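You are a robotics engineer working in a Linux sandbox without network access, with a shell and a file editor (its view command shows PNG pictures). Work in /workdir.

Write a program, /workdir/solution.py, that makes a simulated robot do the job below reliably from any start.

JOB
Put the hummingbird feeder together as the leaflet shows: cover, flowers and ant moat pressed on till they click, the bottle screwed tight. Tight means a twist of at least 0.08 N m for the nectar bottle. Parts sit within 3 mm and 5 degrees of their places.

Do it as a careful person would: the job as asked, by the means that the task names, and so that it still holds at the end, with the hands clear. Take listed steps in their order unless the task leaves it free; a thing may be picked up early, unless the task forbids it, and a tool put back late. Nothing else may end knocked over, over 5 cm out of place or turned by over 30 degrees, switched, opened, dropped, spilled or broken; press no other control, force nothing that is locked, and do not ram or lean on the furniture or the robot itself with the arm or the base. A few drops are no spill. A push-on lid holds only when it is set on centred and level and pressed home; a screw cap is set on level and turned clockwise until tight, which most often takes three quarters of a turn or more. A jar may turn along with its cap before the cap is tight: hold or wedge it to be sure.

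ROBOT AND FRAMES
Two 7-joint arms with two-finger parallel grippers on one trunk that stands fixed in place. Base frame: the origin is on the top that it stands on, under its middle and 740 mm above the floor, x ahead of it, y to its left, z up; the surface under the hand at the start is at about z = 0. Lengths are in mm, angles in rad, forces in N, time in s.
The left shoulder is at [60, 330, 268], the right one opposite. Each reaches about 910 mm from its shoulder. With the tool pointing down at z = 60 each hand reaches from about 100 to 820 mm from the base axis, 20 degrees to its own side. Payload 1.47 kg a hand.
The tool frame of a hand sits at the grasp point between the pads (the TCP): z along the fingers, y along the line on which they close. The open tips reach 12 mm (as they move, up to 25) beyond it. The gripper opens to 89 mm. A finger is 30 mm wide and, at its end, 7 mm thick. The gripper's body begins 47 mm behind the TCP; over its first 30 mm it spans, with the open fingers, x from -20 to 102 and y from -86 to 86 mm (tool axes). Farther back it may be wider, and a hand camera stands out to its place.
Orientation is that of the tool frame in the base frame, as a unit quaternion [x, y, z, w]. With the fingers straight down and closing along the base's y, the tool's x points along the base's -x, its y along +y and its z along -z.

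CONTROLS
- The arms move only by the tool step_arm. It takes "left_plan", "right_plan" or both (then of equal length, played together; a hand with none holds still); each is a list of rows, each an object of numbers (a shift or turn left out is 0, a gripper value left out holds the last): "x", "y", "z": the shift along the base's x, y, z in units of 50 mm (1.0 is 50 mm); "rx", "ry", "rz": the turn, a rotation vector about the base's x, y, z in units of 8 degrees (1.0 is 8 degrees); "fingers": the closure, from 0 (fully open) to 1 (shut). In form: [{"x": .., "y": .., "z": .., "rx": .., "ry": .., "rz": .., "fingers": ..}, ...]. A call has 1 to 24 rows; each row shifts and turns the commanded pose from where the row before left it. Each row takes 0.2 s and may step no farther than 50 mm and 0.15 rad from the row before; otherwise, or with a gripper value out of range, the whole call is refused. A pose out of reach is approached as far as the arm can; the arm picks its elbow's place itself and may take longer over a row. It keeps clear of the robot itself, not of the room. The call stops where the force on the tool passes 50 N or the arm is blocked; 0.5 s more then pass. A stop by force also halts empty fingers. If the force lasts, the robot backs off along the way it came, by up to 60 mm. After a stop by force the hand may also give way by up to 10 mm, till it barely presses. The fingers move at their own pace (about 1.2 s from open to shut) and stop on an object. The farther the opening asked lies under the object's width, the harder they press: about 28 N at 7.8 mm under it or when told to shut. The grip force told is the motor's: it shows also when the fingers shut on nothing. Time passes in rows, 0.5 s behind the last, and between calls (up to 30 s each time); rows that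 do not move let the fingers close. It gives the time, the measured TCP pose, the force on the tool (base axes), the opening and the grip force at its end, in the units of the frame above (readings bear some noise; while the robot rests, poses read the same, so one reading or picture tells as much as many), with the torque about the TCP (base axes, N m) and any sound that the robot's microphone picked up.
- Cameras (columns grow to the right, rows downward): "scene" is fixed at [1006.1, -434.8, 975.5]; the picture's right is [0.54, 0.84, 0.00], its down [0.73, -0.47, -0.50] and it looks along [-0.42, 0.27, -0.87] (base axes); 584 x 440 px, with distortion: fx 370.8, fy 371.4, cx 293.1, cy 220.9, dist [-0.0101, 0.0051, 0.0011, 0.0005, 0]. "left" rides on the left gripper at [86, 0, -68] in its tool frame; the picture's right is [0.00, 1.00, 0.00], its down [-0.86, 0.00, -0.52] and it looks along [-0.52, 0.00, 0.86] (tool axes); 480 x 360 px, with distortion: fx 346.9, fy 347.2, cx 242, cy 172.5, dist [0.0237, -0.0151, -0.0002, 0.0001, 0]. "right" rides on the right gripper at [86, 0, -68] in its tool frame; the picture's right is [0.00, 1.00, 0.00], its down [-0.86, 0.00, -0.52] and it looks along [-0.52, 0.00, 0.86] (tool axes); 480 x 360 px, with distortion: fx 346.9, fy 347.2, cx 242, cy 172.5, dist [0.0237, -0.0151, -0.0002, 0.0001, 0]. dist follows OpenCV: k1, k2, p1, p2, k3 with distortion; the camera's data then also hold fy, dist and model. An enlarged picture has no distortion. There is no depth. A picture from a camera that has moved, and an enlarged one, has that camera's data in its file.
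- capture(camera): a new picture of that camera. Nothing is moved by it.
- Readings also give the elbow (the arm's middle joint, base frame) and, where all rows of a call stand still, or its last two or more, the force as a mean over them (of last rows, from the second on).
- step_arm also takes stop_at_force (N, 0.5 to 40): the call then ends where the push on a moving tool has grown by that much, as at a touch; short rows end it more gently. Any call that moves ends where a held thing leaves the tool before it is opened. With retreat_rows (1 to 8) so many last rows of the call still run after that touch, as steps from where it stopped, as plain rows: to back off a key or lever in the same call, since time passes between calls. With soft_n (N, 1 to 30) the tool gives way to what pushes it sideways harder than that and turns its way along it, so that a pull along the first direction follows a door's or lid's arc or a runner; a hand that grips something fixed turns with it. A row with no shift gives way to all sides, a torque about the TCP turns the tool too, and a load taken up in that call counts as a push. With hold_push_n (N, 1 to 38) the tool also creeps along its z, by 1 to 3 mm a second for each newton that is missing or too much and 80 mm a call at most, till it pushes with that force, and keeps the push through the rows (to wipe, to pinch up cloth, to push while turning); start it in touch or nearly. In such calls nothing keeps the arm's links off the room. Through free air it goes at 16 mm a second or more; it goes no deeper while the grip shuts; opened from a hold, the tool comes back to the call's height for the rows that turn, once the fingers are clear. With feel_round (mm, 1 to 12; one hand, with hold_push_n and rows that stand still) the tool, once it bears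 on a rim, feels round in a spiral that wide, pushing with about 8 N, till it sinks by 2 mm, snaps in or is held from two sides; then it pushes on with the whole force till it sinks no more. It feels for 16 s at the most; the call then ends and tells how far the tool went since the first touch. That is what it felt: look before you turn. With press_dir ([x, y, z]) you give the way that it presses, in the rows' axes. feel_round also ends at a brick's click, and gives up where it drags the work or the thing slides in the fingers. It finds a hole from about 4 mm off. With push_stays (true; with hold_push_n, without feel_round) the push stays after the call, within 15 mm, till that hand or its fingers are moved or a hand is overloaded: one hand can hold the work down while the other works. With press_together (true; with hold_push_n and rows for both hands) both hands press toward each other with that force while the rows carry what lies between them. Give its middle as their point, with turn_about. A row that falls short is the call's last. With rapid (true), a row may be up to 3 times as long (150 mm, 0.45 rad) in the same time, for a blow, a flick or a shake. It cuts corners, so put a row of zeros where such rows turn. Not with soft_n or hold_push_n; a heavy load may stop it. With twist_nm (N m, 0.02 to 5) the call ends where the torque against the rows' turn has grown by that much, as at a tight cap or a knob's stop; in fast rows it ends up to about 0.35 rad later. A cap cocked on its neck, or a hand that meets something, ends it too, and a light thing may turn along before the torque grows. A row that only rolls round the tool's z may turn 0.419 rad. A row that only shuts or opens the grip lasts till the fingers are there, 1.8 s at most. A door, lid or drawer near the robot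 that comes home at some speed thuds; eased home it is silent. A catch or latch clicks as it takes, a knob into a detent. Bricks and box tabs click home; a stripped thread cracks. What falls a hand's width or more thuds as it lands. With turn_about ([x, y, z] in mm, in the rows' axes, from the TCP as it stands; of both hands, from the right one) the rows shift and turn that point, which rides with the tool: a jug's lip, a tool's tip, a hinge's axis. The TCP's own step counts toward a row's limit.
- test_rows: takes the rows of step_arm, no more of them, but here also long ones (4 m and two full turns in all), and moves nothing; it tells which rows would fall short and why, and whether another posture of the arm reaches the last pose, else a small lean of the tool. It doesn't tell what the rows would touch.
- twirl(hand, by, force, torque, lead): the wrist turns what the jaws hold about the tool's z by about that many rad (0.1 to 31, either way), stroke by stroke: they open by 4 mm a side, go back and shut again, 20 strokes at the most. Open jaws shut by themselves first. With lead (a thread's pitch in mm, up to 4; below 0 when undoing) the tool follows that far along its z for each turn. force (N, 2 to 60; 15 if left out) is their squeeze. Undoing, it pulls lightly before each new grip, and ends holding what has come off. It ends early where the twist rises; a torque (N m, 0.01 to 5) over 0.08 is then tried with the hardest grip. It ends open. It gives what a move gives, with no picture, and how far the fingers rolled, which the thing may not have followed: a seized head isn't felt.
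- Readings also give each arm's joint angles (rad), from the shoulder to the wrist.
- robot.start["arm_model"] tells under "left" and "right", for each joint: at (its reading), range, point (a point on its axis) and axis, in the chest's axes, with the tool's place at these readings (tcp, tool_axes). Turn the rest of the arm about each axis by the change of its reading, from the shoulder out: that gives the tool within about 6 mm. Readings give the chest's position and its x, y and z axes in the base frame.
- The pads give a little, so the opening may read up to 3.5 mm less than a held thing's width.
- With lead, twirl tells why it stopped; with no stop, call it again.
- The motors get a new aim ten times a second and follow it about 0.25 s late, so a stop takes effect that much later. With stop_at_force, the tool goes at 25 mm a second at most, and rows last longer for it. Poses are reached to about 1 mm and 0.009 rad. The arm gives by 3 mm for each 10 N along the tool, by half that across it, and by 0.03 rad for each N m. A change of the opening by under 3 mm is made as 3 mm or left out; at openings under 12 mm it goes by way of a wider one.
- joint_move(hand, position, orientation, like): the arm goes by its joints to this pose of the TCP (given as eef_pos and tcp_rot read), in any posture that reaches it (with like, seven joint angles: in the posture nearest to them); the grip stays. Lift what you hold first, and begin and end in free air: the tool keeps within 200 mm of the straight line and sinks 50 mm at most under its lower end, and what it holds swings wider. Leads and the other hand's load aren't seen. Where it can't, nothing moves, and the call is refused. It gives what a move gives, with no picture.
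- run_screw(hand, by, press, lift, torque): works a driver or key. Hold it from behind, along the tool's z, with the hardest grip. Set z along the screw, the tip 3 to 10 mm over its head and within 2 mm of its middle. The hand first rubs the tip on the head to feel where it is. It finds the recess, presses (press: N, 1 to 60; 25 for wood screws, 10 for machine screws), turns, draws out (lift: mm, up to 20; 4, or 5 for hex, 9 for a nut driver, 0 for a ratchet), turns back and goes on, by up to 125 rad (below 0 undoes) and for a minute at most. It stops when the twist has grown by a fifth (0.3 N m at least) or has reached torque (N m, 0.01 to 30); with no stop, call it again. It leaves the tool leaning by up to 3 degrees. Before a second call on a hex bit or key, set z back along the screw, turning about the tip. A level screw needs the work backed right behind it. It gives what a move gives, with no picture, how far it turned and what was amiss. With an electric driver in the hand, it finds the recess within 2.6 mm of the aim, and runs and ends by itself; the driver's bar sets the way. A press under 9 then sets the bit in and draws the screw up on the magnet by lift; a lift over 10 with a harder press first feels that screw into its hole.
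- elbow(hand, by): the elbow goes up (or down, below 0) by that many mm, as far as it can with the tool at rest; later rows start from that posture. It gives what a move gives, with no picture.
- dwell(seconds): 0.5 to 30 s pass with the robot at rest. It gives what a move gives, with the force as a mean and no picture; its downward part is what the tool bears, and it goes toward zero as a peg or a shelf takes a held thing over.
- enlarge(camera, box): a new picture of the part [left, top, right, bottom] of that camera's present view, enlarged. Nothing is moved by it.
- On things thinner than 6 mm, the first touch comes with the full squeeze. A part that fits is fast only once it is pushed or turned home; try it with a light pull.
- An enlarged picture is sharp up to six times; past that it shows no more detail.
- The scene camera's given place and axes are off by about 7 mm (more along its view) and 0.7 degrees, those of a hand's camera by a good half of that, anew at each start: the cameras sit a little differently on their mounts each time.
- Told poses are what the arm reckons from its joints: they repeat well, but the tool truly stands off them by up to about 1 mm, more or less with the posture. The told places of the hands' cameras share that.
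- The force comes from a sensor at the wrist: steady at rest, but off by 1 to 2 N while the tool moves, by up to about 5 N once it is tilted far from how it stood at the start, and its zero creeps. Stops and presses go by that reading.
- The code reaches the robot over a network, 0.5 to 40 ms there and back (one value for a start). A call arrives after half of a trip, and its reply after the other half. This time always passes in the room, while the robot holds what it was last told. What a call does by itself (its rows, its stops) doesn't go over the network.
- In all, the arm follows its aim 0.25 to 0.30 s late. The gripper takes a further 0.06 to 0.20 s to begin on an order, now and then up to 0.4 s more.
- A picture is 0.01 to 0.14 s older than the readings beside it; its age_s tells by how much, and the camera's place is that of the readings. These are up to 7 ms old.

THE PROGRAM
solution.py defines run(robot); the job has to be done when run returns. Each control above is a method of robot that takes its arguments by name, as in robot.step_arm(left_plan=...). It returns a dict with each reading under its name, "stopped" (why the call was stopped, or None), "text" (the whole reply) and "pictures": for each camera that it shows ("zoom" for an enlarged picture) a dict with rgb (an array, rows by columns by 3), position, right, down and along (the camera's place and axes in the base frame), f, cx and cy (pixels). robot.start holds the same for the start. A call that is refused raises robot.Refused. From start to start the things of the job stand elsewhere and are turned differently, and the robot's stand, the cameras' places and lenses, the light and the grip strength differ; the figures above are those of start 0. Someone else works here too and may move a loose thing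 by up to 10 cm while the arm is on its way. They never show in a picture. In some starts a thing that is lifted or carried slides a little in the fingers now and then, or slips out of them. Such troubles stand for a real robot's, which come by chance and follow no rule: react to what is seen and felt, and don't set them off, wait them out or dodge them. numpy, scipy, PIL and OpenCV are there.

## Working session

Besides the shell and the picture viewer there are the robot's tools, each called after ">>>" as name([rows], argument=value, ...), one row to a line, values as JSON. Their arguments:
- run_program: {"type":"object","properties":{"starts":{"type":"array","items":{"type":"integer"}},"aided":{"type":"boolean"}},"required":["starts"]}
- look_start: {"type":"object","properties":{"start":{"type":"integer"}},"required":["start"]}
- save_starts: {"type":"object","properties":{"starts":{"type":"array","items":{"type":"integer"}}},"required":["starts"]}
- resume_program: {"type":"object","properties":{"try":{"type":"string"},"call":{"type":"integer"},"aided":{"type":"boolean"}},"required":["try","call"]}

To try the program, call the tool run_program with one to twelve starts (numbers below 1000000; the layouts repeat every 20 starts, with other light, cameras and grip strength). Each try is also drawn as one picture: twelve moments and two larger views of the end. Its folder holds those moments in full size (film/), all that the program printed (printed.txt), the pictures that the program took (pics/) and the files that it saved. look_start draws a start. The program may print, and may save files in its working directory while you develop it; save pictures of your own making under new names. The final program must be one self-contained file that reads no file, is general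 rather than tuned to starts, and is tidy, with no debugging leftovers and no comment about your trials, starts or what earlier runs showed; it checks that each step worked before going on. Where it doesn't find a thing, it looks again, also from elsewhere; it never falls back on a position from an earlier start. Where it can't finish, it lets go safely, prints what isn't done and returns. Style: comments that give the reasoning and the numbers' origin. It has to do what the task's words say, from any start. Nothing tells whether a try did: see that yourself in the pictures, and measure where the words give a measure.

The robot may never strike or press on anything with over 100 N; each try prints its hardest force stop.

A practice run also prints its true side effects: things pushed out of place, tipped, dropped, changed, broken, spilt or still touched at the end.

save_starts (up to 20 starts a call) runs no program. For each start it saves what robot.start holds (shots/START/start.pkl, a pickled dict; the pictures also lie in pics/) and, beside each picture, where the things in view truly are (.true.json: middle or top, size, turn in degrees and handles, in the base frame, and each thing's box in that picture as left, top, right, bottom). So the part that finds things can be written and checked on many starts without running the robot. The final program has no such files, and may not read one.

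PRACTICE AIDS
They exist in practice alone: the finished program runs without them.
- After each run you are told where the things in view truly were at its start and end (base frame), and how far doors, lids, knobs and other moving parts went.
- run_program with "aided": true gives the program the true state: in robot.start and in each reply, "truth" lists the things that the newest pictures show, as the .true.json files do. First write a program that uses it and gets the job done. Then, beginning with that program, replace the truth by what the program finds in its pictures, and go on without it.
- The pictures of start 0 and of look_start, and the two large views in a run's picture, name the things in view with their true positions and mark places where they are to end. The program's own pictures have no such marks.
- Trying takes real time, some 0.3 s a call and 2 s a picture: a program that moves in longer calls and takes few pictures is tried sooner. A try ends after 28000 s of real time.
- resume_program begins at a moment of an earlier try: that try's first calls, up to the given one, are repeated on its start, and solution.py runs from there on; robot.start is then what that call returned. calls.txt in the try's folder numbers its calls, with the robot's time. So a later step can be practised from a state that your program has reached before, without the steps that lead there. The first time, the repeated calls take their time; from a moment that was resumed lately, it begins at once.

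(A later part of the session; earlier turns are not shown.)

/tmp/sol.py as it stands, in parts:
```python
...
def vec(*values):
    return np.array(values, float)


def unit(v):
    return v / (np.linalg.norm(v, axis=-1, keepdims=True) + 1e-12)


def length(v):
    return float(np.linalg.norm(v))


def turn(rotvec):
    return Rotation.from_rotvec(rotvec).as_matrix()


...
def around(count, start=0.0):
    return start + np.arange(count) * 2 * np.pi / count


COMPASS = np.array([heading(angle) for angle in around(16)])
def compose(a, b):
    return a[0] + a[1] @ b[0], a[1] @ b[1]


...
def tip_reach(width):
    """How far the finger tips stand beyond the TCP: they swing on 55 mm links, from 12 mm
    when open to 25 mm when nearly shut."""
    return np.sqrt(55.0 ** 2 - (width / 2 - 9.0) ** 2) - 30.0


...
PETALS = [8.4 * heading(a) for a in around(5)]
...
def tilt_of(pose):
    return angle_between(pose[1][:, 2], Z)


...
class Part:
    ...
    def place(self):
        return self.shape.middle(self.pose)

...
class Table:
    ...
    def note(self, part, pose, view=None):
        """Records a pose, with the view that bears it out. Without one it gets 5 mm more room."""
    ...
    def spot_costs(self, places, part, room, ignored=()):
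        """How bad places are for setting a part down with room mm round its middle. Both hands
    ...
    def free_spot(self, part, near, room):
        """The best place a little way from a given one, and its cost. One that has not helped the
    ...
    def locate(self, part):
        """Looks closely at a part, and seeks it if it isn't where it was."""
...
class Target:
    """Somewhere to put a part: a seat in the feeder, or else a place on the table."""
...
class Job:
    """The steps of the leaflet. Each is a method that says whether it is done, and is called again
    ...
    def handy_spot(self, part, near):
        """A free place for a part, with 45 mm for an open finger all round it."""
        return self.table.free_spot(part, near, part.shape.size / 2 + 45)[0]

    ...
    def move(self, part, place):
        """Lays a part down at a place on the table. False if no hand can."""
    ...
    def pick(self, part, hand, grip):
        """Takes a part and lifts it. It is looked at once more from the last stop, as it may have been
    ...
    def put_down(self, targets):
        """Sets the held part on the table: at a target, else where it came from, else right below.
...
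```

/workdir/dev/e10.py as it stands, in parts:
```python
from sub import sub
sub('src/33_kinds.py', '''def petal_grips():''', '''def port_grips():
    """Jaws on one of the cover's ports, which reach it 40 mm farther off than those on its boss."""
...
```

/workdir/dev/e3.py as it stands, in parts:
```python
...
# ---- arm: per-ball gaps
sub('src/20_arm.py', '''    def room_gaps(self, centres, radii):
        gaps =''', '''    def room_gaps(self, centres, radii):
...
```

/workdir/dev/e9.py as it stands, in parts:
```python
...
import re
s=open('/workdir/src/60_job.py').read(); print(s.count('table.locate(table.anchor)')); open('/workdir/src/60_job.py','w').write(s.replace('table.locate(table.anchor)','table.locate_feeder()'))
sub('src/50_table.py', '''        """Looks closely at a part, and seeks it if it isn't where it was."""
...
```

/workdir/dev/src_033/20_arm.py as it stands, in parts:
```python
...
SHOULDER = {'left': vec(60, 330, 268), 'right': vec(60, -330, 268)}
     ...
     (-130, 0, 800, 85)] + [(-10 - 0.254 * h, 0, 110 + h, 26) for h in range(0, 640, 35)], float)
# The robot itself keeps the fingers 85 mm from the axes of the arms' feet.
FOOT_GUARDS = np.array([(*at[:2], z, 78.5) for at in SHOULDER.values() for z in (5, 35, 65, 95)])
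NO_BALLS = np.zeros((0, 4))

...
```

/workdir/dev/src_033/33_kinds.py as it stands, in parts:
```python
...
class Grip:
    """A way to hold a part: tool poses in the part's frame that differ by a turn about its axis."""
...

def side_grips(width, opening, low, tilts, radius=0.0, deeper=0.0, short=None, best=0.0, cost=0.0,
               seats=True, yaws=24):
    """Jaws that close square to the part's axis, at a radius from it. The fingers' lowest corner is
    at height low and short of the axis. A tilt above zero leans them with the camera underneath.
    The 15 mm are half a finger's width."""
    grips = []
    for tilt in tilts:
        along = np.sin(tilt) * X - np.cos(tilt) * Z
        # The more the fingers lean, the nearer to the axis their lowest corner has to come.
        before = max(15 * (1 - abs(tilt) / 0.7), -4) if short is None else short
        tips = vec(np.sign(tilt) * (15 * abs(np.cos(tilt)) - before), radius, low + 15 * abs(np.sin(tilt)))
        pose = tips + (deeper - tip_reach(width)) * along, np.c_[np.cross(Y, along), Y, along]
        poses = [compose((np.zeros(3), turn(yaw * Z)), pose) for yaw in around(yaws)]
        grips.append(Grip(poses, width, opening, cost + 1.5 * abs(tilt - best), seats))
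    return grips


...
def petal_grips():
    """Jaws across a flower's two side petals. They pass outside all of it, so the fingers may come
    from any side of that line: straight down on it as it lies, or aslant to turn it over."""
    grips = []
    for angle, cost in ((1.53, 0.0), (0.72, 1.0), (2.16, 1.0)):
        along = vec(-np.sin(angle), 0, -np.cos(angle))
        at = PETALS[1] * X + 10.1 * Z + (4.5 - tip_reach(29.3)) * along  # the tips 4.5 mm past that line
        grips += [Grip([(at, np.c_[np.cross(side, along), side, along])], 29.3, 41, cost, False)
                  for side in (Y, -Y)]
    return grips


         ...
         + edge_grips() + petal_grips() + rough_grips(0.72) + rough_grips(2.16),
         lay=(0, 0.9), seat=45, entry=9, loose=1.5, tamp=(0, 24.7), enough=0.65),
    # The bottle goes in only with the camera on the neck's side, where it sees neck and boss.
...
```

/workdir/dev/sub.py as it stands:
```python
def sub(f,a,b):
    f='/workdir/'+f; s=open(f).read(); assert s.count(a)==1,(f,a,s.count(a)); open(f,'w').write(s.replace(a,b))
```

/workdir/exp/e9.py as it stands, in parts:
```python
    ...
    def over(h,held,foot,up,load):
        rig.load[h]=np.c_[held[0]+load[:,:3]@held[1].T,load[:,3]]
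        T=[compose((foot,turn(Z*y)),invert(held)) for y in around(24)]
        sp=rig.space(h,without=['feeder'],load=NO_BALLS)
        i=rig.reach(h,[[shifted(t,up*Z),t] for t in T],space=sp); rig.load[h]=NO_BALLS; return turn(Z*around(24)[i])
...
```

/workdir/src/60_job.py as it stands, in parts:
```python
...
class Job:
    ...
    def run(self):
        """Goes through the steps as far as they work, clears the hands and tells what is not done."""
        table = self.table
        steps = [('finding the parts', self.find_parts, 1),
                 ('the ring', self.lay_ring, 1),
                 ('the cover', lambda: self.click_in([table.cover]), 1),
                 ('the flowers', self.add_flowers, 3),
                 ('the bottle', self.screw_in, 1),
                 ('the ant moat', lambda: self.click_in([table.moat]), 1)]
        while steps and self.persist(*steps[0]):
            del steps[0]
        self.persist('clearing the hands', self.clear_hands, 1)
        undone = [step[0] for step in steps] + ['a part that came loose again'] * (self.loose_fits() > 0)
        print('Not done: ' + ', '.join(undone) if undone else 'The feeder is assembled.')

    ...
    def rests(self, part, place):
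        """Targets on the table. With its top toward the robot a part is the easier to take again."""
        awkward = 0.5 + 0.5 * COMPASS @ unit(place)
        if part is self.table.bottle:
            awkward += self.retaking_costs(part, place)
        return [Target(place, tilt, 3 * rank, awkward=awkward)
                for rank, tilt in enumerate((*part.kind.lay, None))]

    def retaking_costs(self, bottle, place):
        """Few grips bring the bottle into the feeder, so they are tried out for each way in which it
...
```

```bash
cd /workdir; export PYTHONPATH=dev:$PYTHONPATH; cat > /tmp/e.py <<'E'
from sub import sub
sub('src/20_arm.py','''# The robot itself keeps the fingers 85 mm from the axes of the arms' feet.
FOOT_GUARDS = np.array([(*at[:2], z, 78.5) for at in SHOULDER.values() for z in (5, 35, 65, 95)])
''','''# The robot itself keeps the fingers 85 mm from the axes of the arms' feet. It does not mind the
# two cable plugs at the back of each, which stand out to 95 mm from the axis, 30 mm up.
FOOT_GUARDS = np.array([(*at[:2], z, 78.5) for at in SHOULDER.values() for z in (5, 35, 65, 95)]
                       + [(at[0] - 72, at[1], 30, 34) for at in SHOULDER.values()])
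''')
sub('src/33_kinds.py','''    from any side of that line: straight down on it as it lies, or aslant to turn it over."""
    grips = []
    for angle, cost in ((1.53, 0.0), (0.72, 1.0), (2.16, 1.0)):
        along = vec(-np.sin(angle), 0, -np.cos(angle))
        at = PETALS[1] * X + 10.1 * Z + (4.5 - tip_reach(29.3)) * along  # the tips 4.5 mm past that line
        grips += [Grip([(at, np.c_[np.cross(side, along), side, along])], 29.3, 41, cost, False)
                  for side in (Y, -Y)]
    return grips
''','''    from any side of that line: straight down on it as it lies, or aslant to turn it over from one
    rest to the next. The last angle is for one that stands on its bud, where any heading will do."""
    grips = []
    for angle, cost, yaws in ((1.53, 0.0, 1), (0.72, 1.0, 1), (2.16, 1.0, 1), (2.65, 3.0, 10)):
        along = vec(-np.sin(angle), 0, -np.cos(angle))
        at = PETALS[1] * X + 10.1 * Z + (4.5 - tip_reach(29.3)) * along  # the tips 4.5 mm past that line
        grips += [Grip(all_round((at, np.c_[np.cross(side, along), side, along]), yaws),
                       29.3, 41, cost, False) for side in (Y, -Y)]
    return grips
''')
sub('src/33_kinds.py','''        poses = [compose((np.zeros(3), turn(yaw * Z)), pose) for yaw in around(yaws)]
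        grips.append(Grip(poses, width, opening, cost + 1.5 * abs(tilt - best), seats))
''','''        grips.append(Grip(all_round(pose, yaws), width, opening, cost + 1.5 * abs(tilt - best), seats))
''')
sub('src/33_kinds.py','''def side_grips(''','''def all_round(pose, count):
    return [compose((np.zeros(3), turn(yaw * Z)), pose) for yaw in around(count)]


def side_grips(''')
sub('src/33_kinds.py','lay=(0, 0.9), seat=45','lay=(0, 0.9, 2.16), seat=45')
sub('src/60_job.py',"('the flowers', self.add_flowers, 3)","('the flowers', self.add_flowers, 4)")
E
python /tmp/e.py; cat exp/stress.py; cat exp/dev.py | head -80; cat dev/fall.sh; sed -n 1,142p src/34_fit.py | grep -n "def lying" -A6
```

```text
# ---- practice layer: lets parts go in mid-carry, to try the recovery
CAP = 1150
def _stress():
    G = globals(); old_carry, old_leg, old_init = Job.carry, Rig.leg, Job.__init__; st = dict(on=None)
    def init(self, robot):
        old_init(self, robot); at = np.array(robot.start['pictures']['scene']['position'], float)
        st['rng'] = rng = np.random.default_rng(int(abs(at).sum() * 1000)); st['job'] = self
        st['left'] = dict(ring=rng.random() < .4, cover=rng.random() < .5, flower=3, bottle=rng.random() < .6, moat=rng.random() < .6, basin=rng.random() < .3)
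        if any(length(at - p) < 0.3 for p in PLAIN): st['left'] = dict.fromkeys(st['left'], 0)
    def carry(self, ways, costs):
        name = self.held.part.name
        if st['left'][name] and st['rng'].random() < (.55 if name == 'flower' else 1):
            st['left'][name] -= 1; st['on'] = st['rng'].uniform(0, 1); st['goal'] = ways[0][0][0]
            st['far'] = length((self.rig.pose(self.held.hand)[0] - st['goal'])[:2])
        try: return old_carry(self, ways, costs)
        finally: st['on'] = None
    def leg(self, hand, joints, splits=3):
        job = st['job']
        if st['on'] is not None and job.held and job.held.hand == hand:
            Q = np.linspace(self.joints(hand), joints, 40); P = tool_of(*chain(hand, Q))[0]
            left = np.linalg.norm((P - st['goal'])[:, :2], axis=1); want = max(st['far'] * (1 - st['on']), st['far'] - 350)
            k = np.flatnonzero(left <= want + 15)
            if len(k):
                st['on'] = None; k = k[0]; a = max(np.r_[0, np.flatnonzero(np.linalg.norm(P[:k + 1] - P[k], axis=1) > 60)])
                if a: old_leg(self, hand, Q[a])
                b = min(np.r_[39, k + np.flatnonzero(np.linalg.norm(P[k:] - P[k], axis=1) > 40)])
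                rows = [dict(r, fingers=float(1 - (job.held.width + 8) / OPEN)) for r in self.rows(hand, tool_at(hand, Q[b]))]
                self.step(hand, rows); self.fingers(hand, job.held.width + 8); self.call('dwell', seconds=0.5)
                print('DROP', job.held.part.name, self.pose(hand)[0].round()); self.fingers(hand, 0)
                raise Failed('forced drop')
        return old_leg(self, hand, joints, splits)
    Job.__init__, Job.carry, Rig.leg = init, carry, leg
PLAIN = [vec(*[-161.9, -311.7, 959.3])]
_stress()


# ---- development layer: logs and overlays only
CAP = 900
def _dev():
    import os, sys, time, pickle, resource, traceback, builtins
    np.set_printoptions(precision=1, suppress=True, linewidth=250)
    G = globals(); log = open('log.txt', 'w'); st = dict(t=0, n=0, truth=[], k=0, fit=None); os.makedirs('ov', exist_ok=True); store = open('views.pkl', 'wb')
    def P(*a): builtins.print('%5.1f' % st['t'], *a, file=log, flush=True)
    def pr(*a): P('PRINT', *a); builtins.print('%.0f' % st['t'], *a)
    G['print'] = pr
    def wrap(cls, name):
        def deco(f):
            old = getattr(cls, name) if cls else G[name]
            new = lambda *a, **k: f(old, *a, **k)
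            setattr(cls, name, new) if cls else G.__setitem__(name, new)
        return deco
    def where():
        f, names = sys._getframe(3), []
        while f and len(names) < 3:
            if f.f_code.co_name not in ('<lambda>', '_', 'step', '<genexpr>'): names.append(f.f_code.co_name)
            f = f.f_back
        return '<'.join(names)
    def keep(v):
        if not hasattr(v, 'id'):
            v.id = st['k'] = st['k'] + 1
            d = {k: x for k, x in v.__dict__.items() if k not in ('logs', 'colours', 'robot_mask', 'rgb')}; d['png'] = cv2.imencode('.png', v.rgb)[1]; d['truth'] = st['truth']; d['t'] = st['t']; d['where'] = where()
            pickle.dump(('view', d), store); store.flush()
        return v
    def overlay(view, shape, pose, name, text):
        im = np.ascontiguousarray(view.rgb[:, :, ::-1]).copy(); im[view.robot_mask > 0] = im[view.robot_mask > 0] * 0.75 + (40, 10, 0)
        loc = contour(shape, pose, view, 5)[0]; W = pose[0] + loc @ pose[1].T
        for u, ok in zip(view.project(W), view.shows(W)):
            if abs(u).max() < 3000: cv2.circle(im, tuple(np.round(u * 8).astype(int).tolist()), 8, (0, 255, 0) if ok else (255, 0, 0), -1, shift=3)
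        cv2.putText(im, text, (4, 20), 0, .6, (0, 255, 255), 2); cv2.imwrite('ov/%03d_%s.jpg' % (view.id, name), im)
        pickle.dump(('fit', dict(id=view.id, name=name, pose=pose, text=text, mask=np.packbits(view.robot_mask))), store); store.flush()
    def against(part, pose):
        c = part.shape.middle(pose); L = [t for t in st['truth'] if part.name in t['name']]
        if not L: return ''
        t = min(L, key=lambda t: length(t['centre'] - c)); return 'err %s tilt %s' % (c - t['centre'], t['tilt'])
    @wrap(Rig, 'call')
    def _(old, self, control, **k):
        try: r = old(self, control, **k)
        except self.robot.Refused as e: P('REFUSED', control, where(), str(e)[:200]); raise
        st['t'] = r.get('time_s', st['t']); st['n'] += 1; st['truth'] = r.get('truth') or st['truth']
        if st['t'] > CAP: raise SystemError('time cap')
        if control == 'dwell': P('dwell', r['left_force'], r['right_force']); return r
        if control in ('capture', 'enlarge'):
            if r.get('heard'): P('HEARD', r['heard'])
            return r
        h = k.get('hand') or [x for x in k if 'plan' in x][0][:-5]; at, R = self.pose(h)
        extra = '|'.join(l for l in r['text'].split('\n') if not l.startswith(('left_', 'right_', 'chest', 'time_s', 'truth', 'stopped')) and 'joints allow' not in l)[:200]
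        P('  #%d' % st['n'], where(), h[0], at, 'tilt %.0f' % np.degrees(angle_between(R[:, 2], -Z)), 'F', np.array(r[h + '_force']), 'Tz', self.twist(h), 'w', self.width(h), 'q7 %.2f' % self.spin(h), k.get('hold_push_n', ''), ('STOP ' + r['stopped'][:110]) if r['stopped'] else '', extra)
        return r
    @wrap(Rig, 'view_of')
    def _(old, *a): return keep(old(*a))
    @wrap(Rig, 'calibrate')
    def _(old, self, hand):
        b = self.calibration[hand]; old(self, hand)
        if b != self.calibration[hand]: P('calib', hand, self.correction[hand][0], '%.2f' % self.calibration[hand])
    @wrap(Table, 'accept')
    def _(old, self, part, pose, share, view):
        w = where().split('<')[0]; w = sys._getframe(2).f_code.co_name
        P('SEE', w, part.name, 'v%d' % view.id, part.shape.middle(pose), 'tilt %.1f' % np.degrees(tilt_of(pose)), 'low %.1f' % part.shape.lowest(pose), 'share %.2f' % share, against(part, pose), 'LOW' if share <= part.kind.enough else '')
        overlay(view, part.shape, pose, w + '_' + part.name, '%.0fs %s %.2f' % (st['t'], w, share)); return old(self, part, pose, share, view)
    @wrap(None, 'fit')
    def _(old, shape, pose, views, *a, **k):
        r = old(shape, pose, views, *a, **k); st['fit'] = ((st['fit'] or [])[-1:] + [(r, views[-1])]); return r
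    @wrap(None, 'measure_held')
    def _(old, shape, b, v):
        r, share = old(shape, b, v); part = sys._getframe(2).f_locals['held'].part; pose = compose(v.tool, r)
        P('HAND', part.name, 'v%d' % v.id, 'd', shape.middle(r) - shape.middle(b), np.degrees(turn_between(b[1], r[1])), 'share %.2f' % share, against(part, pose), 'LOW' if share < .5 else '')
        pickle.dump(('fit', dict(id=v.id, name='guess_' + part.name, pose=b, text='')), store)
        overlay(v, shape, pose, 'hand_' + part.name, '%.0fs hand %.2f' % (st['t'], share)); return r, share
    @wrap(Table, 'spot')
    def _(old, self, views, parts, *a):
        old(self, views, parts, *a)
        for p in parts: P('SPOT', p.name, p.pose and p.place, 'v%d' % views[-1].id)
        if len(parts) > 1: P('leaflet', None if self.leaflet is None else self.leaflet.round().tolist(), 'tall', len(self.rig.obstacles['tall']))
    @wrap(Table, 'refine_board')
#!/bin/bash
# fall.sh seed: the fake on all layouts
cd /workdir/dev; python3 -c "import data"; (timeout 570 python3 fake.py 0,1,2,3,4,5,6,7,8,9 $1 > /tmp/a.txt 2>&1 &) ; sleep 2; timeout 560 python3 fake.py 10,11,12,13,14,15,16,17,18,19 $1 > /tmp/b.txt 2>&1; while pgrep -f "fake.py 0,1" >/dev/null; do sleep 1; done; cat /tmp/a.txt /tmp/b.txt | sed 's/"The feeder is assembled."/OK/; s/calls=[0-9]* pics=[0-9]* //' | cut -c1-330
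```

```bash
cd /workdir; cat src/34_fit.py; grep -n "def recognise" -B2 -A90 src/36_find.py
```

```text
# ---------------------------------------------------------------- fitting shapes to pictures

def edge_normals(corners):
    along = unit(np.roll(corners, -1, 0) - corners)
    return along[:, ::-1] * (1, -1)


def outside_by(corners, pixels):
    """How many pixels each point lies outside a convex outline; below zero inside."""
    normals = edge_normals(corners)
    return (pixels @ normals.T - (corners * normals).sum(1)).max(1)


def contour(shape, pose, view, spacing):
    """Points on the lines that the shape shows from this camera, about spacing pixels apart.

    Returns their places in the shape's frame, the lines' normals in the picture (pointing off the
    shape's colour), and each one's kind: 0 outline, 1 hole, 2 stripe."""
    camera = (view.at - pose[0]) @ pose[1]

    def traced(points, step):
        """A convex piece's outline: its corners, and samples in space, in the picture and as normals."""
        places = pose[0] + points @ pose[1].T
        depths = view.depth(places)[:, None]
        ahead = depths[:, 0] >= min(30, depths.max())
        # Divided by its depth, a point moves evenly along a line in the picture.
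        ends = np.c_[np.c_[points, np.ones(len(points))] / np.maximum(depths, 5), view.project(places)][ahead]
        hull = outline_of(ends[:, 4:])
        corners, ends = ends[hull, 4:], ends[np.r_[hull, hull[0]]]
        run = np.r_[0, np.cumsum(np.linalg.norm(np.diff(ends[:, 4:], axis=0), axis=1) + 1e-6)]
        stops = np.interp(np.arange(step / 2, run[-1] + step / 2, step), run, np.arange(len(run)))
        side = np.minimum(stops.astype(int), len(hull) - 1)
        samples = ends[side] + (ends[side + 1] - ends[side]) * (stops - side)[:, None]
        return corners, samples[:, :3] / samples[:, 3:4], samples[:, 4:], edge_normals(corners)[side]

    found = []

    def keep(trace, wanted, sign, kind):
        found.append(np.c_[trace[1], sign * trace[3], np.full(len(trace[1]), kind)][wanted])

    def clear_of(trace, others):
        clear = [outside_by(other[0], trace[2]) > 0.5 for other in others if len(other[0]) > 2]
        return np.all(clear + [np.ones(len(trace[2]), bool)], 0)

    pieces = [traced(piece, spacing) for piece in shape.pieces]
    for trace in pieces:
        keep(trace, clear_of(trace, [other for other in pieces if other is not trace]), 1, 0)
    for points, hiders in shape.holes:
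        if unit(camera - points[0])[2] > 0.2:  # seen flatter, a hole is a mere line
            trace = traced(points, spacing / 3)
            keep(trace, clear_of(trace, [pieces[i] for i in hiders]), -1, 1)
    rims = [traced(rim, spacing) for rim in shape.window]
    for trace, other_rim in zip(rims, rims[::-1]):
        keep(trace, ~clear_of(trace, [other_rim]), -1, 0)
    for points in shape.stripes:
        trace = traced(points, spacing)
        keep(trace, (unit(trace[1] * (1, 1, 0)) * unit(camera - trace[1])).sum(1) > 0.25, 1, 2)
    found = np.vstack(found)
    return found[:, :3], found[:, 3:5], found[:, 5]


def matches(shape, pose, view, reach, colour):
    """Looks up to reach mm to both sides of the shape's contour for the picture's own lines.

    Returns the contour points that the picture can show, for each the normal of the plane through
    the camera and the line that was found, and how clear that line is, from 0 to 1."""
    scale = view.pixels_per_mm(pose[0] + pose[1] @ shape.centre)
    local, normals, kinds = contour(shape, pose, view, np.clip(shape.size * scale / 45, 2, 8))
    points = pose[0] + local @ pose[1].T
    shown = view.shows(points)
    if shown.sum() < 8:
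        return np.zeros((0, 3)), np.zeros((0, 3)), np.zeros(0)
    local, normals, kinds, pixels = local[shown], normals[shown], kinds[shown], view.project(points[shown])
    half = int(max(reach * scale, 2)) + 1
    steps = np.arange(-half - 4, half + 5)
    across = pixels[:, None] + steps[:, None] * normals[:, None]
    logs, tint = view.sample(view.logs, across), view.sample(colour, across)
    middle = np.arange(4, len(steps) - 4)
    # An edge is a change of colour; it counts fully where the part's own colour ends there. That is
    # judged 3 px to each side, outside the blur. A crisp edge is well over each tanh's divisor.
    linear = np.exp(logs / 2)
    change = np.linalg.norm(linear[:, middle + 1] - linear[:, middle - 1], axis=-1)
    fall = logs[:, middle - 3] - logs[:, middle + 3]
    if shape.colour == 'dark':
        ending = np.clip(-2 * fall.min(-1), 0, 1)  # a ratio, which also holds in deep shade
    else:
        into_hole = (kinds[:, None] == 1) * fall.max(-1)
        ending = np.maximum(tint[:, middle - 3] - tint[:, middle + 3], into_hole).clip(0, 1)
    clear = np.tanh(change / 0.8) * (0.15 + 0.85 * np.tanh(ending / 0.4))
    # A stripe is a narrow dip in the green.
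    green = logs[..., 1]
    dip = np.maximum(np.minimum(green[:, middle - 4], green[:, middle + 4]) - green[:, middle], 0)
    change = np.where(kinds[:, None] == 2, dip, change)
    clear = np.where(kinds[:, None] == 2, np.tanh(dip / 0.2), clear)
    padded = np.pad(change, ((0, 0), (1, 1)), constant_values=np.inf)
    peaks = (change >= padded[:, :-2]) & (change >= padded[:, 2:])
    nearness = np.exp(-0.5 * (steps[middle] / half) ** 2)
    best = np.argmax(peaks * clear * nearness, 1).clip(1, len(middle) - 2)
    each = np.arange(len(best))
    # A parabola through the peak places the line to a fraction of a pixel.
    before, top, after = (change[each, best + i] for i in (-1, 0, 1))
    fraction = np.clip((after - before) / (2 * (2 * top - before - after) + 1e-6), -1, 1)
    hits = pixels + (steps[middle][best] + fraction)[:, None] * normals
    planes = unit(np.cross(view.rays(hits), view.rays(hits + normals[:, ::-1] * (1, -1))))
    return local, planes, (peaks * clear)[each, best]


def fit(shape, pose, views, slack, reaches=(8, 5, 3, 2, 1.2), frame=np.eye(3)):
    """Moves a shape from a first guess till its contour lies on the lines in the views.

    slack: how far the guess may be off, as three shifts and three turns in the axes of frame.
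    reaches: how far to look for lines in each round; within a round, far misses lose their weight.
    Returns the pose and the share of the contour that the worst of the views bears out."""
    colours = [view.colour(shape.colour) for view in views]
    (start, first_rotation), rotation = pose, pose[1]
    centre = first = start + rotation @ shape.centre
    hold = np.kron(np.eye(2), frame.T) / np.array(slack, float)[:, None]
    for reach in reaches:
        found = [matches(shape, (centre - rotation @ shape.centre, rotation), view, reach, colour)
                 for view, colour in zip(views, colours)]
        local, planes, clear = (np.concatenate(column) for column in zip(*found))
        which = np.repeat(np.arange(len(views)), [len(each[0]) for each in found])
        cameras = np.array([view.at for view in views])[which]
        pixel = np.array([1 / view.pixels_per_mm(centre) for view in views])[which]
        for narrowing in (0.6, 0.3, 0.2, 0.2):
            arms = (local - shape.centre) @ rotation.T
            misses = (planes * (centre + arms - cameras)).sum(1)
            spread = np.maximum(reach * narrowing, 0.7 * pixel)
            # Neighbouring points share their errors, so together they weigh as about 30 would.
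            weights = clear / (1 + (misses / spread) ** 2) ** 2 / spread ** 2
            weights *= 30 * len(views) / max(len(local), 30)
            slopes = np.c_[planes, np.cross(arms, planes)]
            moved = hold @ np.r_[centre - first, turn_between(first_rotation, rotation)]
            step = np.linalg.solve(slopes.T * weights @ slopes + hold.T @ hold,
                                   -slopes.T @ (weights * misses) - hold.T @ moved)
            centre, rotation = centre + step[:3], turn(step[3:]) @ rotation
    # A line bears a point out if it lies within a pixel and what the shape itself may be off by.
    borne = np.minimum(clear / 0.5, 1) * (np.abs(misses) < 0.35 + shape.size / 300 + pixel)
    share = min(borne[which == i].sum() / max((which == i).sum(), 25) for i in range(len(views)))
    return (centre - rotation @ shape.centre, rotation), float(share)
257-
258-
259:def recognise(kind, view, near, floors):
260-    """The pose and share of the best fit to a part that lies within 35 mm of a place. A fit that
261-    is mostly hidden counts for less, as a few stray edges would bear it out. So does one that is
262-    farther off, which may be a neighbour."""
263-    guesses = []
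264-    for rests in kind.rests:
265-        poses = [kind.shape.standing(rest, near, floors(near)[0]) for rest in rests]
266-        guesses += silhouette_guesses(kind.shape, poses, view, near, 35)[:kind.tries]
267-
268-    def judged(guess):
269-        pose, share = measure(kind.shape, guess, view, floors)
270-        off = length((kind.shape.middle(pose) - near)[:2])
271-        return pose, share * min(1, shown_share(kind.shape, pose, view) / 0.6) - max(off - 10, 0) / 500
272-
273-    best = best_of(map(judged, guesses))
274-    if kind.shape.stripes:  # they look the same end for end
275-        flipped = 2 * np.vstack(kind.shape.stripes).mean(0), turn(np.pi * X)
276-        best = best_of([best, judged(compose(best[0], flipped))])
277-    return best
278-
279-
280-def spokes_turned(pose, view):
281-    """The ring's pose with its x axis along one of its six spokes, which the outline doesn't show.
282-    They are the thin dark lines that cross a circle midway between its hub and its rim."""
283-    points = pose[0] + circle(74, 11, 180) @ pose[1].T
284-    light = view.sample(view.logs.max(-1), view.project(points)[None])[0]
285-    thin = np.clip(np.minimum(np.roll(light, 3), np.roll(light, -3)) - light, 0, 0.3) * view.shows(points)
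286-    return pose[0], pose[1] @ turn(np.angle(thin @ np.exp(6j * around(180))) / 6 * Z)
287-
288-
289-def ports_turned(pose, before, view, free_ports):
290-    """The cover's rotation, which its round outline doesn't show, but the holes of its free ports
291-    do. With no hole in sight it is as before. The fitted pose is the finer, if it agrees."""
292-    places = pose[0] + circle(PORT_CIRCLE, 23.5, 360) @ before.T
293-    rim, hole = (view.sample(view.logs.max(-1), view.project(places[:, None] + circle(radius, 0, 12)))
294-                 for radius in (7.2, 2.5))  # to both sides of the hole's edge at 4.8 mm
295-    # A hole is about half as bright as its rim at the most; a shadow on the cover is lighter.
296-    dark = np.clip(np.sort(rim, 1)[:, 1] - hole.mean(1) - 0.6, 0, 0.4)
297-    degrees, scores = np.arange(-180, 180), np.zeros(360)
298-    for port in free_ports:
299-        scores += dark[(degrees + round(np.degrees(azimuth(port)))) % 360]
300-    # Of turns that fit alike, the smallest keeps the ports' order.
301-    scores = np.convolve(scores, np.hanning(13), 'same') * (1 - np.abs(degrees) / 240)
302-    if scores.max() < 0.5:
303-        return before
304-    seen = turn(np.radians(degrees[scores.argmax()]) * Z) @ before
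305-    finer = (azimuth(pose[1][:, 0] @ seen) + np.pi / 4) % (np.pi / 2) - np.pi / 4
306-    return turn(finer * Z) @ seen if abs(finer) < 0.06 else seen
```

```bash
cd /workdir; export PYTHONPATH=dev:$PYTHONPATH; sed -n 80,140p exp/dev.py; cat build.sh; cat > exp/upside.py <<'E'


# ---- practice layer: stands a flower on its bud, and hides the moat where a flower is laid
CAP = 1150
def _upside():
    old = Job.add_flowers; st = dict(n=0, phase=0)
    def add_flowers(self):
        table = self.table
        if st['phase'] == 0:
            st['n'] += 1
            f = st.setdefault('f', max((x for x in table.flowers if x.pose is not None), key=lambda x: -table.spot_costs(x.place[None] * (1, 1, 0), x, 40)[0]))
            table.locate(f); t = tilt_of(f.pose)
            if t > 2.9 or st['n'] > 5:
                print('STAGED upside', round(t, 2)); st['phase'] = 1; f.misses = []; f.taken_from = []; f.laid_at = []
                return False
            want = 0.9 if t < 0.3 else 2.16 if t < 1.5 else np.pi
            targets = [Target(self.handy_spot(f, f.place), want)]
            plan = self.plan(f, targets); print('STAGE', round(t, 2), want, plan is not None)
            if plan: self.pick(f, *plan[:2]); self.put_down(targets)
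            else: st['n'] = 9
            return False
        if st['phase'] == 1:
            st['phase'] = 2; m = table.moat; table.locate(m); was = m.pose, m.view
            spot = table.free_spot(m, m.place, 75)[0]
            if length((spot - m.place)[:2]) < 110 and self.move(m, spot):
                table.note(m, *was)
                g = min((x for x in table.flowers if x is not st['f'] and x.pose is not None), key=lambda x: length(x.place - spot))
                table.locate(g); print('STAGED moat at', spot, 'from', m.place)
                self.move(g, spot + 20 * unit((spot - m.place) * (1, 1, 0)))
            return False
        return old(self)
    Job.add_flowers = add_flowers
_upside()
E
bash dev/fall.sh 5 | cut -c1-150
```

```text
    @wrap(Table, 'refine_board')
    def _(old, self, *a): r = old(self, *a); P('BOARD', self.board.place, '%.0f' % np.degrees(azimuth(self.board.pose[1][:, 0]))); return r
    @wrap(Job, 'plan')
    def _(old, self, part, targets):
        t0 = time.process_time(); r = old(self, part, targets)
        P('PLAN', part.name, r and (r[0], 'grip %d' % part.kind.grips.index(r[1]), r[2].place, r[2].tilt, r[2].seat is not None), 'cpu %.1f' % (time.process_time() - t0)); return r
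    @wrap(Job, 'run')
    def _(old, self):
        try: old(self)
        except Exception: P(traceback.format_exc()); raise
        finally: P('END cpu %.0f' % time.process_time(), 'MB', resource.getrusage(0).ru_maxrss // 1024)
_dev()
#!/bin/bash
# build.sh [extra.py ...]: solution.py = src/*.py + extras
cd /workdir && cat src/*.py "$@" > solution.py && python3 -m py_compile solution.py
0 t=380 cpu=22 site=[460. -60.] bas~r0/0.0 rin>r0 cov>r40 flo>l14 flo>l14 floX flo~l150/2.16R flo>l14 flo~l88/0.9 flo>l14 botX bot~l112/None bot>l46 m
1 t=308 cpu=8 site=[ 450. -144.] rin>r0 cov>r57 flo>r14 flo>r14 flo>r29 flo>l14 bot>l60 moa>l0 OK
2 t=371 cpu=9 site=[205. -60.] bas~r0/0.0 rin>r0 cov>l0 flo>l14 flo>l14 flo>l14 floX flo~l150/2.16R flo~l124/0.9 flo~l88/0.9 flo>l14 bot>l60 moa>l0 OK
3 t=368 cpu=20 site=[ 385. -225.] bas~r0/0.0 rin>r0 cov>r23 flo>r14 flo>l14 flo>l14 flo>l14 botX bot~l90/NoneR bot>l46 moa>l0 OK
4 t=346 cpu=9 site=[370. 180.] bas~r0/0.0 rin>r0 cov>r0 flo>r29 flo>l14 floX flo~l63/0R flo>l14 flo>l14 botX bot~l90/None bot>l60 moa>l0 OK
5 t=328 cpu=7 site=[205. 150.] bas~r0/0.0 rin>r0 cov>r23 flo>l29 flo>l14 flo>l14 flo>l14 botX bot~l69/None bot>l46 moa>l0 OK
6 t=297 cpu=6 site=[325. 225.] bas~l0/0.0 rin>l0 cov>l23 flo>l29 flo>l14 flo>l14 flo>l14 bot>l60 moa>l0 OK
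7 t=308 cpu=8 site=[253. 237.] rin>r0 cov>r0 flo>l14 flo>l14 flo>l29 flo>l29 botX bot~l90/None bot>l60 moa>l0 OK
8 t=308 cpu=6 site=[476. -63.] rin>l0 cov>l0 floX flo~l88/0.9 flo>l14 flo>l14 flo>l14 flo>l14 bot>l46 moa>l23 OK
9 t=322 cpu=10 site=[ 415. -135.] bas~r0/0.0 rin>r0 cov>l0 flo>l29 flo>l14 flo>l14 flo>l14 bot>l46 moa>l0 OK
10 t=296 cpu=6 site=[413. 233.] rin>l0 cov>l0 flo>l14 flo>l14 flo>l14 flo>l14 botX bot~l90/None bot>l60 moa>l0 OK
11 t=300 cpu=7 site=[422. 135.] rin>r0 cov>r0 flo>r14 flo>r14 flo>r14 flo>l14 bot>l46 moa>r0 OK
12 t=377 cpu=15 site=[ 325. -210.] bas~r0/0.0 rin>r0 cov>r0 floX flo~l14/0R flo~l14/0R flo~l29/0R flo>l14 flo>l14 flo>l14 flo>l14 bot>r46 "the bottle:
13 t=371 cpu=9 site=[325. 225.] bas~l0/0.0 rin>l0 cov>l0 flo>l14 flo>l14 floX flo~r109/0.9R flo>l14 flo>l14 botX bot~l90/None bot>l60 moa>r23 OK
14 t=325 cpu=8 site=[295. 195.] bas~r0/0.0 rin>r0 cov>r0 flo>l14 flo>l14 flo>l14 flo>l14 botX bot~l69/None bot>l46 moa>l23 OK
15 t=367 cpu=10 site=[235.  30.] bas~r0/0.0 rin>r0 cov>r23 flo>r14 floX flo~l98/2.16R flo>l14 flo>l14 flo~l88/0.9 flo>l14 botX bot~l69/None bot>l46 mo
16 t=384 cpu=31 site=[385.  75.] bas~r0/0.0 rin>r0 cov>r57 flo>l14 flo>l14 flo>l14 flo>l14 botX bot~r112/None bot~r90/None bot>r46 moa>r0 OK
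17 t=309 cpu=7 site=[355. 165.] bas~r0/0.0 rin>r0 cov>r0 flo>l14 flo>l43 flo>l14 flo>l29 bot>l60 moa>l0 OK
18 t=335 cpu=8 site=[500. -70.] rin>r0 cov>r57 flo>r14 flo>r14 flo>r14 flo>l14 botX bot~r90/None bot>r60 moa>r0 OK
19 t=346 cpu=9 site=[325. 195.] bas~r0/0.0 rin>r0 cov>r0 bot~l90/None flo>l14 flo>l14 flo>l14 flo>l29 bot>l60 moa>l0 OK
```

```bash
cd /workdir; export PYTHONPATH=dev:$PYTHONPATH; cat dev/fake.py | cut -c1-240; grep -E "^(0|2|12|15) " /tmp/a.txt /tmp/b.txt | cut -c1-420
```

```text
# dry run on a kinematic stand-in with oracle vision: python3 fake.py 0,1,2 [seed] [-v]
import os; os.environ['OMP_NUM_THREADS']='1'; os.environ['OPENBLAS_NUM_THREADS']='1'
from data import *
import time, json, traceback
LAY=pickle.load(open('/workdir/dev/layouts.pkl','rb')); V='-v' in sys.argv
class Dummy:
    def __init__(s): s.tool=None
    def shows(s,p): return np.ones(len(p))
    def pixels_per_mm(s,p): return 1
class Fake:
    class Refused(Exception): pass
    def __init__(s,i,seed):
        s.start=pickle.load(open(f'/workdir/shots/{i}/start.pkl','rb')); rng=s.rng=np.random.default_rng(seed*100+i)
        s.q={h:np.array(s.start[h+'_joint angles']) for h in HANDS}; s.w={h:89. for h in HANDS}; s.t=0; s.n=0; s.pics=0; s.things=[]; s.ev=[]; s.turned=0; s.carried=None
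        for name,c,size,yaw,tilt in LAY[i]:
            c=np.array(c,float)
            if 'leaflet' in name:
                if i==3:
                    f='/workdir/dev/tall3.pkl'
                    if not os.path.exists(f):
                        D=load('006_start3')[3]; C=corrections(D); W=[mk(v,C[v['camera']]) for v in D['views'] if v['tag'][:4]=='pair' and v['camera']!='scene']
                        pickle.dump(REAL_TALL(list(zip(W[::2],W[1::2]))),open(f,'wb'))
                    s.tall=pickle.load(open(f,'rb')); continue
                a=heading(yaw); b=np.cross(Z,a); b=b*np.sign(b@(c-np.r_[LAY[i][0][1]])); c[2]=0
                co=np.array([c-215*a-100*b,c+215*a-100*b,c+215*a+75*b+270*Z,c-215*a+75*b+270*Z]); s.tall=co,leaflet_columns(co); continue
            k=[k for k in KINDS if k in name or k[:6] in name][0]; K=KINDS[k]
            if k=='bottle': R=leaning(np.pi/2,[yaw+np.pi*(seed%2)])[0]
            elif tilt: R=leaning(np.radians(tilt),[rng.uniform(0,6.3)])[0]
            else: R=turn(yaw*Z)
            s.things.append([K,K.shape.standing(R,c,12 if k=='flower' and c[2]>20 else 0),None])
        while sum(t[0].name=='flower' for t in s.things)<4:
            c=np.array([t[1][0] for t in s.things if t[0].name=='flower'][0])+np.r_[rng.uniform(-120,120,2),0]; c[2]=0
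            if ball_gaps(c[None,None],0,np.vstack([t[0].shape.columns(t[1])[:,[0,1,3,2]]*(1,1,0,1) for t in s.things]+[[(0,0,0,60),(60,330,0,70),(60,-330,0,70)]]))[0]>17:
                s.things.append([KINDS['flower'],FLOWER.standing(leaning(rng.choice([0,.72,2.16]),[rng.uniform(0,6.3)])[0],c),None])
        if not any(t[0].name=='moat' for t in s.things): s.things.append([KINDS['moat'],(vec(250,0,0),np.eye(3)),None]); s.ev.append('(moat made up)')
    def true(s,part):
        for t in s.things:
            if t[2] is part: return t
        for t in s.things:
            if t[2] is None and t[0] is part.kind: t[2]=part; return t
    def rep(s,**kw):
        r=dict(dict(stopped=None,text='',time_s=round(s.t,1)),**kw); s.n+=1
        for h in HANDS:
            p,R=tool_at(h,s.q[h]); r.update({h+'_eef_pos':p,h+'_tcp_rot':Rotation.from_matrix(R).as_quat(),h+'_joint angles':s.q[h],h+'_gripper_width':s.w[h],h+'_force':[0,0,0],h+'_wrist_torque':[0,0,.2*(s.turned>13 and s.w[h]<60)]})
        return r
    def dwell(s,seconds): s.t+=seconds; return s.rep(left_force=[0,0,0],right_force=[0,0,0])
    def joint_move(s,hand,position,orientation,like): s.t+=1+abs(s.q[hand]-like).max(); s.q[hand]=np.array(like); return s.rep()
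    def step_arm(s,**kw):
        job=s.job; heard=None; stopped=None
        stack=[x[0].f_code.co_name for x in traceback.walk_stack(sys._getframe())]
        if 'press' in stack:
            k=[k for k in kw if 'plan' in k][0]; s.t+=.8; down=kw[k][0]['z']<0; s.pushes=(getattr(s,'pushes',0)+1)*down
            return s.rep(heard='snap' if s.pushes==5 and not (s.carried and s.carried[0][0].name=='moat') else None)
        if 'nudge' in stack and kw.get('stop_at_force')==8:
            k=[k for k in kw if 'plan' in k][0]; t=s.true(sys._getframe(5).f_locals['flower']); by=sum(vec(r['x'],r['y'],0) for r in kw[k])*50*7/8; t[1]=shifted(t[1],by); s.ev.append('NUDGE')
        if 'shove' in stack and kw.get('stop_at_force')==8: s.ev.append('SHOVE')
        if 'stop_at_force' in kw and sys._getframe(4).f_code.co_name=='tamp':
            k=[k for k in kw if 'plan' in k][0]; kw[k]=kw[k]+[{'z':.1}]
        for h in HANDS:
            for row in kw.get(h+'_plan',[]):
                if 'fingers' in row:
                    w=89*(1-row['fingers']); p,R=tool_at(h,s.q[h])
                    if w<1:
                        t=min(s.things,key=lambda t:min([length(compose(t[1],g)[0]-p) for G in t[0].grips for g in G.poses]+[999]))
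                        d,G=min([(length(compose(t[1],g)[0]-p),G.width) for G in t[0].grips for g in G.poses])
                        if job.table.bottle in job.table.mounted and job.table.bottle not in job.home: w=54
                        elif d<2: w=G; s.carried=(t,compose(invert((p,R)),t[1]))
                    elif s.carried:
                        t,rel=s.carried; s.carried=None; pose=compose((p,R),rel)
                        if t[2] not in job.table.mounted:
                            tl=tilt_of(pose)
                            if t[0].name=='flower' and tl>.1: pose=FLOWER.standing(leaning(.72 if tl<1.5 else 2.16,[azimuth(-pose[1][:,2])])[0],FLOWER.middle(pose))
                            else: pose=t[0].shape.standing(pose[1],t[0].shape.middle(pose))
                        t[1]=pose
                    s.t+=abs(s.w[h]-w)/74+.2; s.w[h]=w; continue
                g=lambda *k:np.array([row.get(x,0) for x in k],float)
                p,R=tool_at(h,s.q[h]); p=p+50*g('x','y','z'); R=turn(np.radians(8*g('rx','ry','rz')))@R
                q,ok=solve_joints(h,p[None],R[None],s.q[h][None])
                if not ok[0] and (abs(tool_at(h,q[0])[0]-p).max()>1 or abs(q[0]-s.q[h]).max()>1): s.ev.append('SHORT')
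                else: s.q[h]=q[0]
                s.t+=max(.2,length(g('x','y','z'))*2*('stop_at_force' in kw))
                if 'hold_push_n' in kw and 'rz' in row:
                    s.turned-=np.radians(8*row['rz'])
                    if s.turned>13 and 'twist_nm' in kw: stopped='twist'; break
        s.t+=.5; return s.rep(heard=heard,stopped=stopped)
REAL_TALL=S.tall_things
def patch(f):
    def pic(*a): f.pics+=1; return Dummy()
    S.Rig.capture=S.Rig.close_up=pic; S.Rig.calibrate=lambda *a:None
    S.tall_things=lambda pairs:f.tall
    def spot(self,views,parts,bounds=None):
        for p in parts:
            t=f.true(p)
            if t: c=p.shape.middle(t[1]); self.guess(p,c+np.r_[f.rng.normal(0,4,2),0],t[1][1] if p.name in('board','bottle') else np.eye(3)); self.standing_room.append(c[:2])
    S.Table.spot=spot
    S.Table.refine_board=lambda self,*a:self.note(self.board,f.true(self.board)[1],1) or True
    def see(self,part,hand,*a): f.pics+=1; self.note(part,part.pose if part in self.mounted else f.true(part)[1],1); return True
    S.Table.identify=S.Table.confirm=see
    S.Table.track=S.Table.follow=lambda self,*a:bool(pic())
    S.Job.look_in_hand=lambda self:pic() and 1.
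    def plan(self,part,targets):
        t0=time.process_time(); r=PLAN(self,part,targets); dt=time.process_time()-t0
        if r: g=r[1]; f.ev.append(f"{part.name[:3]}{'>' if r[2].seat is not None else '~'}{r[0][0]}{np.degrees(angle_between(-g.poses[0][1][:,2],Z)):.0f}"+(f'/{r[2].tilt}'+'R'*(g.cost>=4) if r[2].seat is None else '')+(f'[{dt:.0f}s]' if dt>
        else: f.ev.append(f'{part.name[:3]}X'+(f'[{dt:.0f}s]' if dt>3 else ''))
        return r
    S.Job.plan=plan; S.print=lambda *a:f.ev.append('"'+' '.join(map(str,a))+'"')
PLAN=S.Job.plan
if __name__=='__main__':
  for i in (range(20) if sys.argv[1]=='all' else map(int,sys.argv[1].split(','))):
    f=Fake(i,int(sys.argv[2])); patch(f); t0=time.process_time(); f.job=S.Job(f)
    try: f.job.run()
    except Exception: traceback.print_exc()
    ev=[e for k,e in enumerate(f.ev) if e not in f.ev[:k] or 'flo' in e[:3] and 'X' not in e]
    print(i,f't={f.t:.0f} calls={f.n} pics={f.pics} cpu={time.process_time()-t0:.0f} site={f.job.table.frame[0][:2].round()}',*ev,flush=True)
/tmp/a.txt:0 t=380 calls=293 pics=80 cpu=22 site=[460. -60.] bas~r0/0.0 rin>r0 cov>r40 flo>l14 flo>l14 floX flo~l150/2.16R flo>l14 flo~l88/0.9 flo>l14 botX bot~l112/None bot>l46 moa>l0 "The feeder is assembled."
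/tmp/a.txt:2 t=371 calls=286 pics=77 cpu=9 site=[205. -60.] bas~r0/0.0 rin>r0 cov>l0 flo>l14 flo>l14 flo>l14 floX flo~l150/2.16R flo~l124/0.9 flo~l88/0.9 flo>l14 bot>l60 moa>l0 "The feeder is assembled."
/tmp/b.txt:12 t=377 calls=290 pics=79 cpu=15 site=[ 325. -210.] bas~r0/0.0 rin>r0 cov>r0 floX flo~l14/0R flo~l14/0R flo~l29/0R flo>l14 flo>l14 flo>l14 flo>l14 bot>r46 "the bottle: the right hand finds no way there" bot>r60 moa>l23 "The feeder is assembled."
/tmp/b.txt:15 t=367 calls=282 pics=78 cpu=10 site=[235.  30.] bas~r0/0.0 rin>r0 cov>r23 flo>r14 floX flo~l98/2.16R flo>l14 flo>l14 flo~l88/0.9 flo>l14 botX bot~l69/None bot>l46 moa>l0 "The feeder is assembled."
```

```bash
cd /workdir; export PYTHONPATH=dev:$PYTHONPATH; cat > /tmp/e.py <<'E'
from sub import sub
sub('src/33_kinds.py','lay=(0, 0.9, 2.16), seat=45','lay=(0, 0.9), seat=45')
sub('src/60_job.py','''        awkward = 0.5 + 0.5 * COMPASS @ unit(place)
        if part is self.table.bottle:
            awkward += self.retaking_costs(part, place)
        return [Target(place, tilt, 3 * rank, awkward=awkward)
                for rank, tilt in enumerate((*part.kind.lay, None))]
''','''        awkward, tilts = 0.5 + 0.5 * COMPASS @ unit(place), part.kind.lay
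        if part is self.table.bottle:
            awkward += self.retaking_costs(part, place)
        if part in self.table.flowers and part.pose is not None and tilt_of(part.pose) > 2.65:
            tilts = (2.16,)  # from standing on its bud, one turn of the wrist only takes it to the next rest
        return [Target(place, tilt, 3 * rank, awkward=awkward) for rank, tilt in enumerate((*tilts, None))]
''')
E
python /tmp/e.py; grep -n "def lying" -A4 src/*.py; grep -n "def measure(" -A32 src/36_find.py; cat dev/fuzz.py | cut -c1-220
```

```text
src/36_find.py:200:def lying(pose):
src/36_find.py-201-    """Whether a part is on its side, where it can have rolled to any angle."""
src/36_find.py-202-    return abs(pose[1][2, 2]) < 0.95
src/36_find.py-203-
src/36_find.py-204-
205:def measure(shape, guess, view, floors):
206-    """Fits a thing that lies about. floors(place) gives the heights that it can lie on there.
207-
208-    One picture tells distance and a slight tilt poorly. So the thing is taken to rest on a floor
209-    as guessed, unless it fits clearly better leaning (by a share of 0.1), or even lying on something
210-    unknown (by 0.2). A pose that reaches into the table is the least likely."""
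211-    loose, share = fit(shape, guess, [view], (8, 8, 3, 0.12, 0.12, 0.3))
212-    found = [(loose, share - 0.2)]
213-    starts = [(guess, guess[1], 0.003, 0.0), (loose, loose[1], 0.03, 0.1)]
214-    if length(shape.middle(loose) - shape.middle(guess)) > 4:
215-        starts.append((loose, guess[1], 0.003, 0.0))
216-    for near, rotation, lean, doubt in starts:
217-        middle = shape.middle(near)
218-        for floor in floors(middle):
219-            height = shape.middle(shape.standing(rotation, middle, floor))[2]
220-            start = shape.standing(rotation, view.ground(view.project(middle), height), floor)
221-            slack = 8, 8, 0.4, 0.3 if lying(start) else lean, lean, 0.3
222-            pose, share = fit(shape, start, [view], slack, frame=turn(azimuth(rotation[:, 2]) * Z))
223-            found.append((pose, share - doubt))
224-    return best_of((pose, share - 0.3 * (shape.lowest(pose) < -3)) for pose, share in found)
225-
226-
227-def measure_held(shape, guess, view):
228-    """Fits a held thing, in the tool frame. It counts as slid only if that fits well and clearly
229-    better: among the fingers' edges and shadows a poor fit is found almost anywhere."""
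230-    def fitted(start, slack, reaches):
231-        pose, share = fit(shape, compose(view.tool, start), [view], slack, reaches, view.tool[1])
232-        return compose(invert(view.tool), pose), share
233-
234-    firm = fitted(guess, (1.5, 0.5, 1.5, 0.005, 0.02, 0.02), (3, 2, 1.2))
235-    if firm[1] > 0.93:
236-        return firm
237-    pads = (tip_reach(view.width) - 10) * Z
"""pick coverage: fuzz.py KIND ZONE N  (ZONE: base, mast, board, leaflet, ring, far)"""
import sys; A=sys.argv[1:]
from fake import *
import collections, multiprocessing
def setup():
    f=Fake(4,1); patch(f); job=f.job=S.Job(f); job.find_parts()
    for h in HANDS: job.rig.park(h)
    return f,job
f,job=setup(); T=job.table; rig=job.rig; KEEP=dict(rig.obstacles); FREE=list(rig.free)
def one(a):
    name,zone,seed=a; rng=np.random.default_rng(seed); part=[p for p in T.parts if p.name==name][0]
    rig.obstacles={}; rig.free=list(FREE); rests=part.kind.rests; k=rng.integers(len(rests)) if name=='flower' else 0
    R=turn(rng.uniform(0,6.3)*Z)@rests[k][0]
    def lay(c): return part.shape.standing(R,c)
    def pts(c): p=lay(c); return p[0]+part.shape.points@R.T
    gap=rng.uniform(0,float(A[3]) if len(A)>3 else 25); az=rng.uniform(-2,2)
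    if zone in('base','mast'):
        o=vec(60,330*rng.choice([-1,1]),0) if zone=='base' else np.zeros(3); az=az if zone=='base' else az*.8
        d=200.
        for _ in range(4): d+=78+gap-np.linalg.norm((pts(o+d*heading(az))-o)[:,:2],axis=1).min()
        c=o+d*heading(az)
    elif zone=='far':
        o=vec(60,330*rng.choice([-1,1]),0); d=rng.uniform(700,880); az=rng.uniform(-.3,1.2)*np.sign(o[1]); c=o+d*heading(az)
    else:
        o=vec(rng.uniform(250,550),rng.uniform(-300,300),0); Ro=turn(rng.uniform(0,6.3)*Z)
        if zone=='board': cols=BOARD.columns((o,Ro))
        elif zone=='ring': cols=np.vstack([RING.columns((o+18.4*Z,Ro)),COVER.columns((o+30*Z,Ro))])
        else:
            o[0]+=200; Ro=turn(rng.uniform(-.8,.8)*Z); b,a=Ro[:,0],Ro[:,1]
            cols=leaflet_columns(np.array([o-215*a-100*b,o+215*a-100*b,o+215*a+75*b+270*Z,o-215*a+75*b+270*Z]))
        rig.obstacles['x']=cols; az=rng.uniform(0,6.3) if zone!='leaflet' else azimuth(-b)+az; d=400.
        for _ in range(12):
            P=pts(o+d*heading(az)); d+=gap-(np.linalg.norm(P[::3,None,:2]-cols[:,:2],axis=-1)-cols[:,2]).min()
        c=o+d*heading(az)
        if min(np.linalg.norm((c-q)[:2]) for q in (0*Z,*SHOULDER.values()))<130+part.shape.size/2: return None
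    T.note(part,lay(c),1); ok=[]; rig.free.append((*c[:2],float(os.environ.get("FREE",150))))
    for gi,g in enumerate(part.kind.grips):
        for h in rig.free_hands(c):
            if np.isfinite(job.pick_space(part,h,g,planning=True).postures(pick_ways(part,g)[0],least_gap=.5)[0]).any(): ok.append(gi); break
        if ok and '-a' not in sys.argv: break
    if not ok and name=='flower':
        ways,costs=nudge_ways(T,part)
        for h in rig.free_hands(c):
            q=rig.space(h,0,[part],planning=True).postures(ways,least_gap=.5)[0]+costs
            if np.isfinite(q).any(): ok.append(99); w=ways[q.argmin()]; '-w' in sys.argv and print(c.round(),(w[3][0]-w[1][0]).round(),w[1][1][:,2]); break
    return k,gap,d,az,ok,c,azimuth(R[:,2])-az
if __name__=='__main__':
  for name in A[0].split(','):
    for zone in A[1].split(','):
        t0=time.time(); Rs=[r for r in multiprocessing.Pool(2).map(one,[(name,zone,s) for s in range(int(A[2]))],1) if r]
        for k in sorted({r[0] for r in Rs}):
            g=[r for r in Rs if r[0]==k]; bad=[r for r in g if not r[4]]
            print(name,zone,'rest',k,len(g),'bad',len(bad),sorted((round(r[1]),round(r[2]),round(np.degrees(r[3]))) for r in bad)[-6:],dict(sorted(collections.Counter(r[4][0] for r in g if r[4]).items())),'%.0fs'%(time.t
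```

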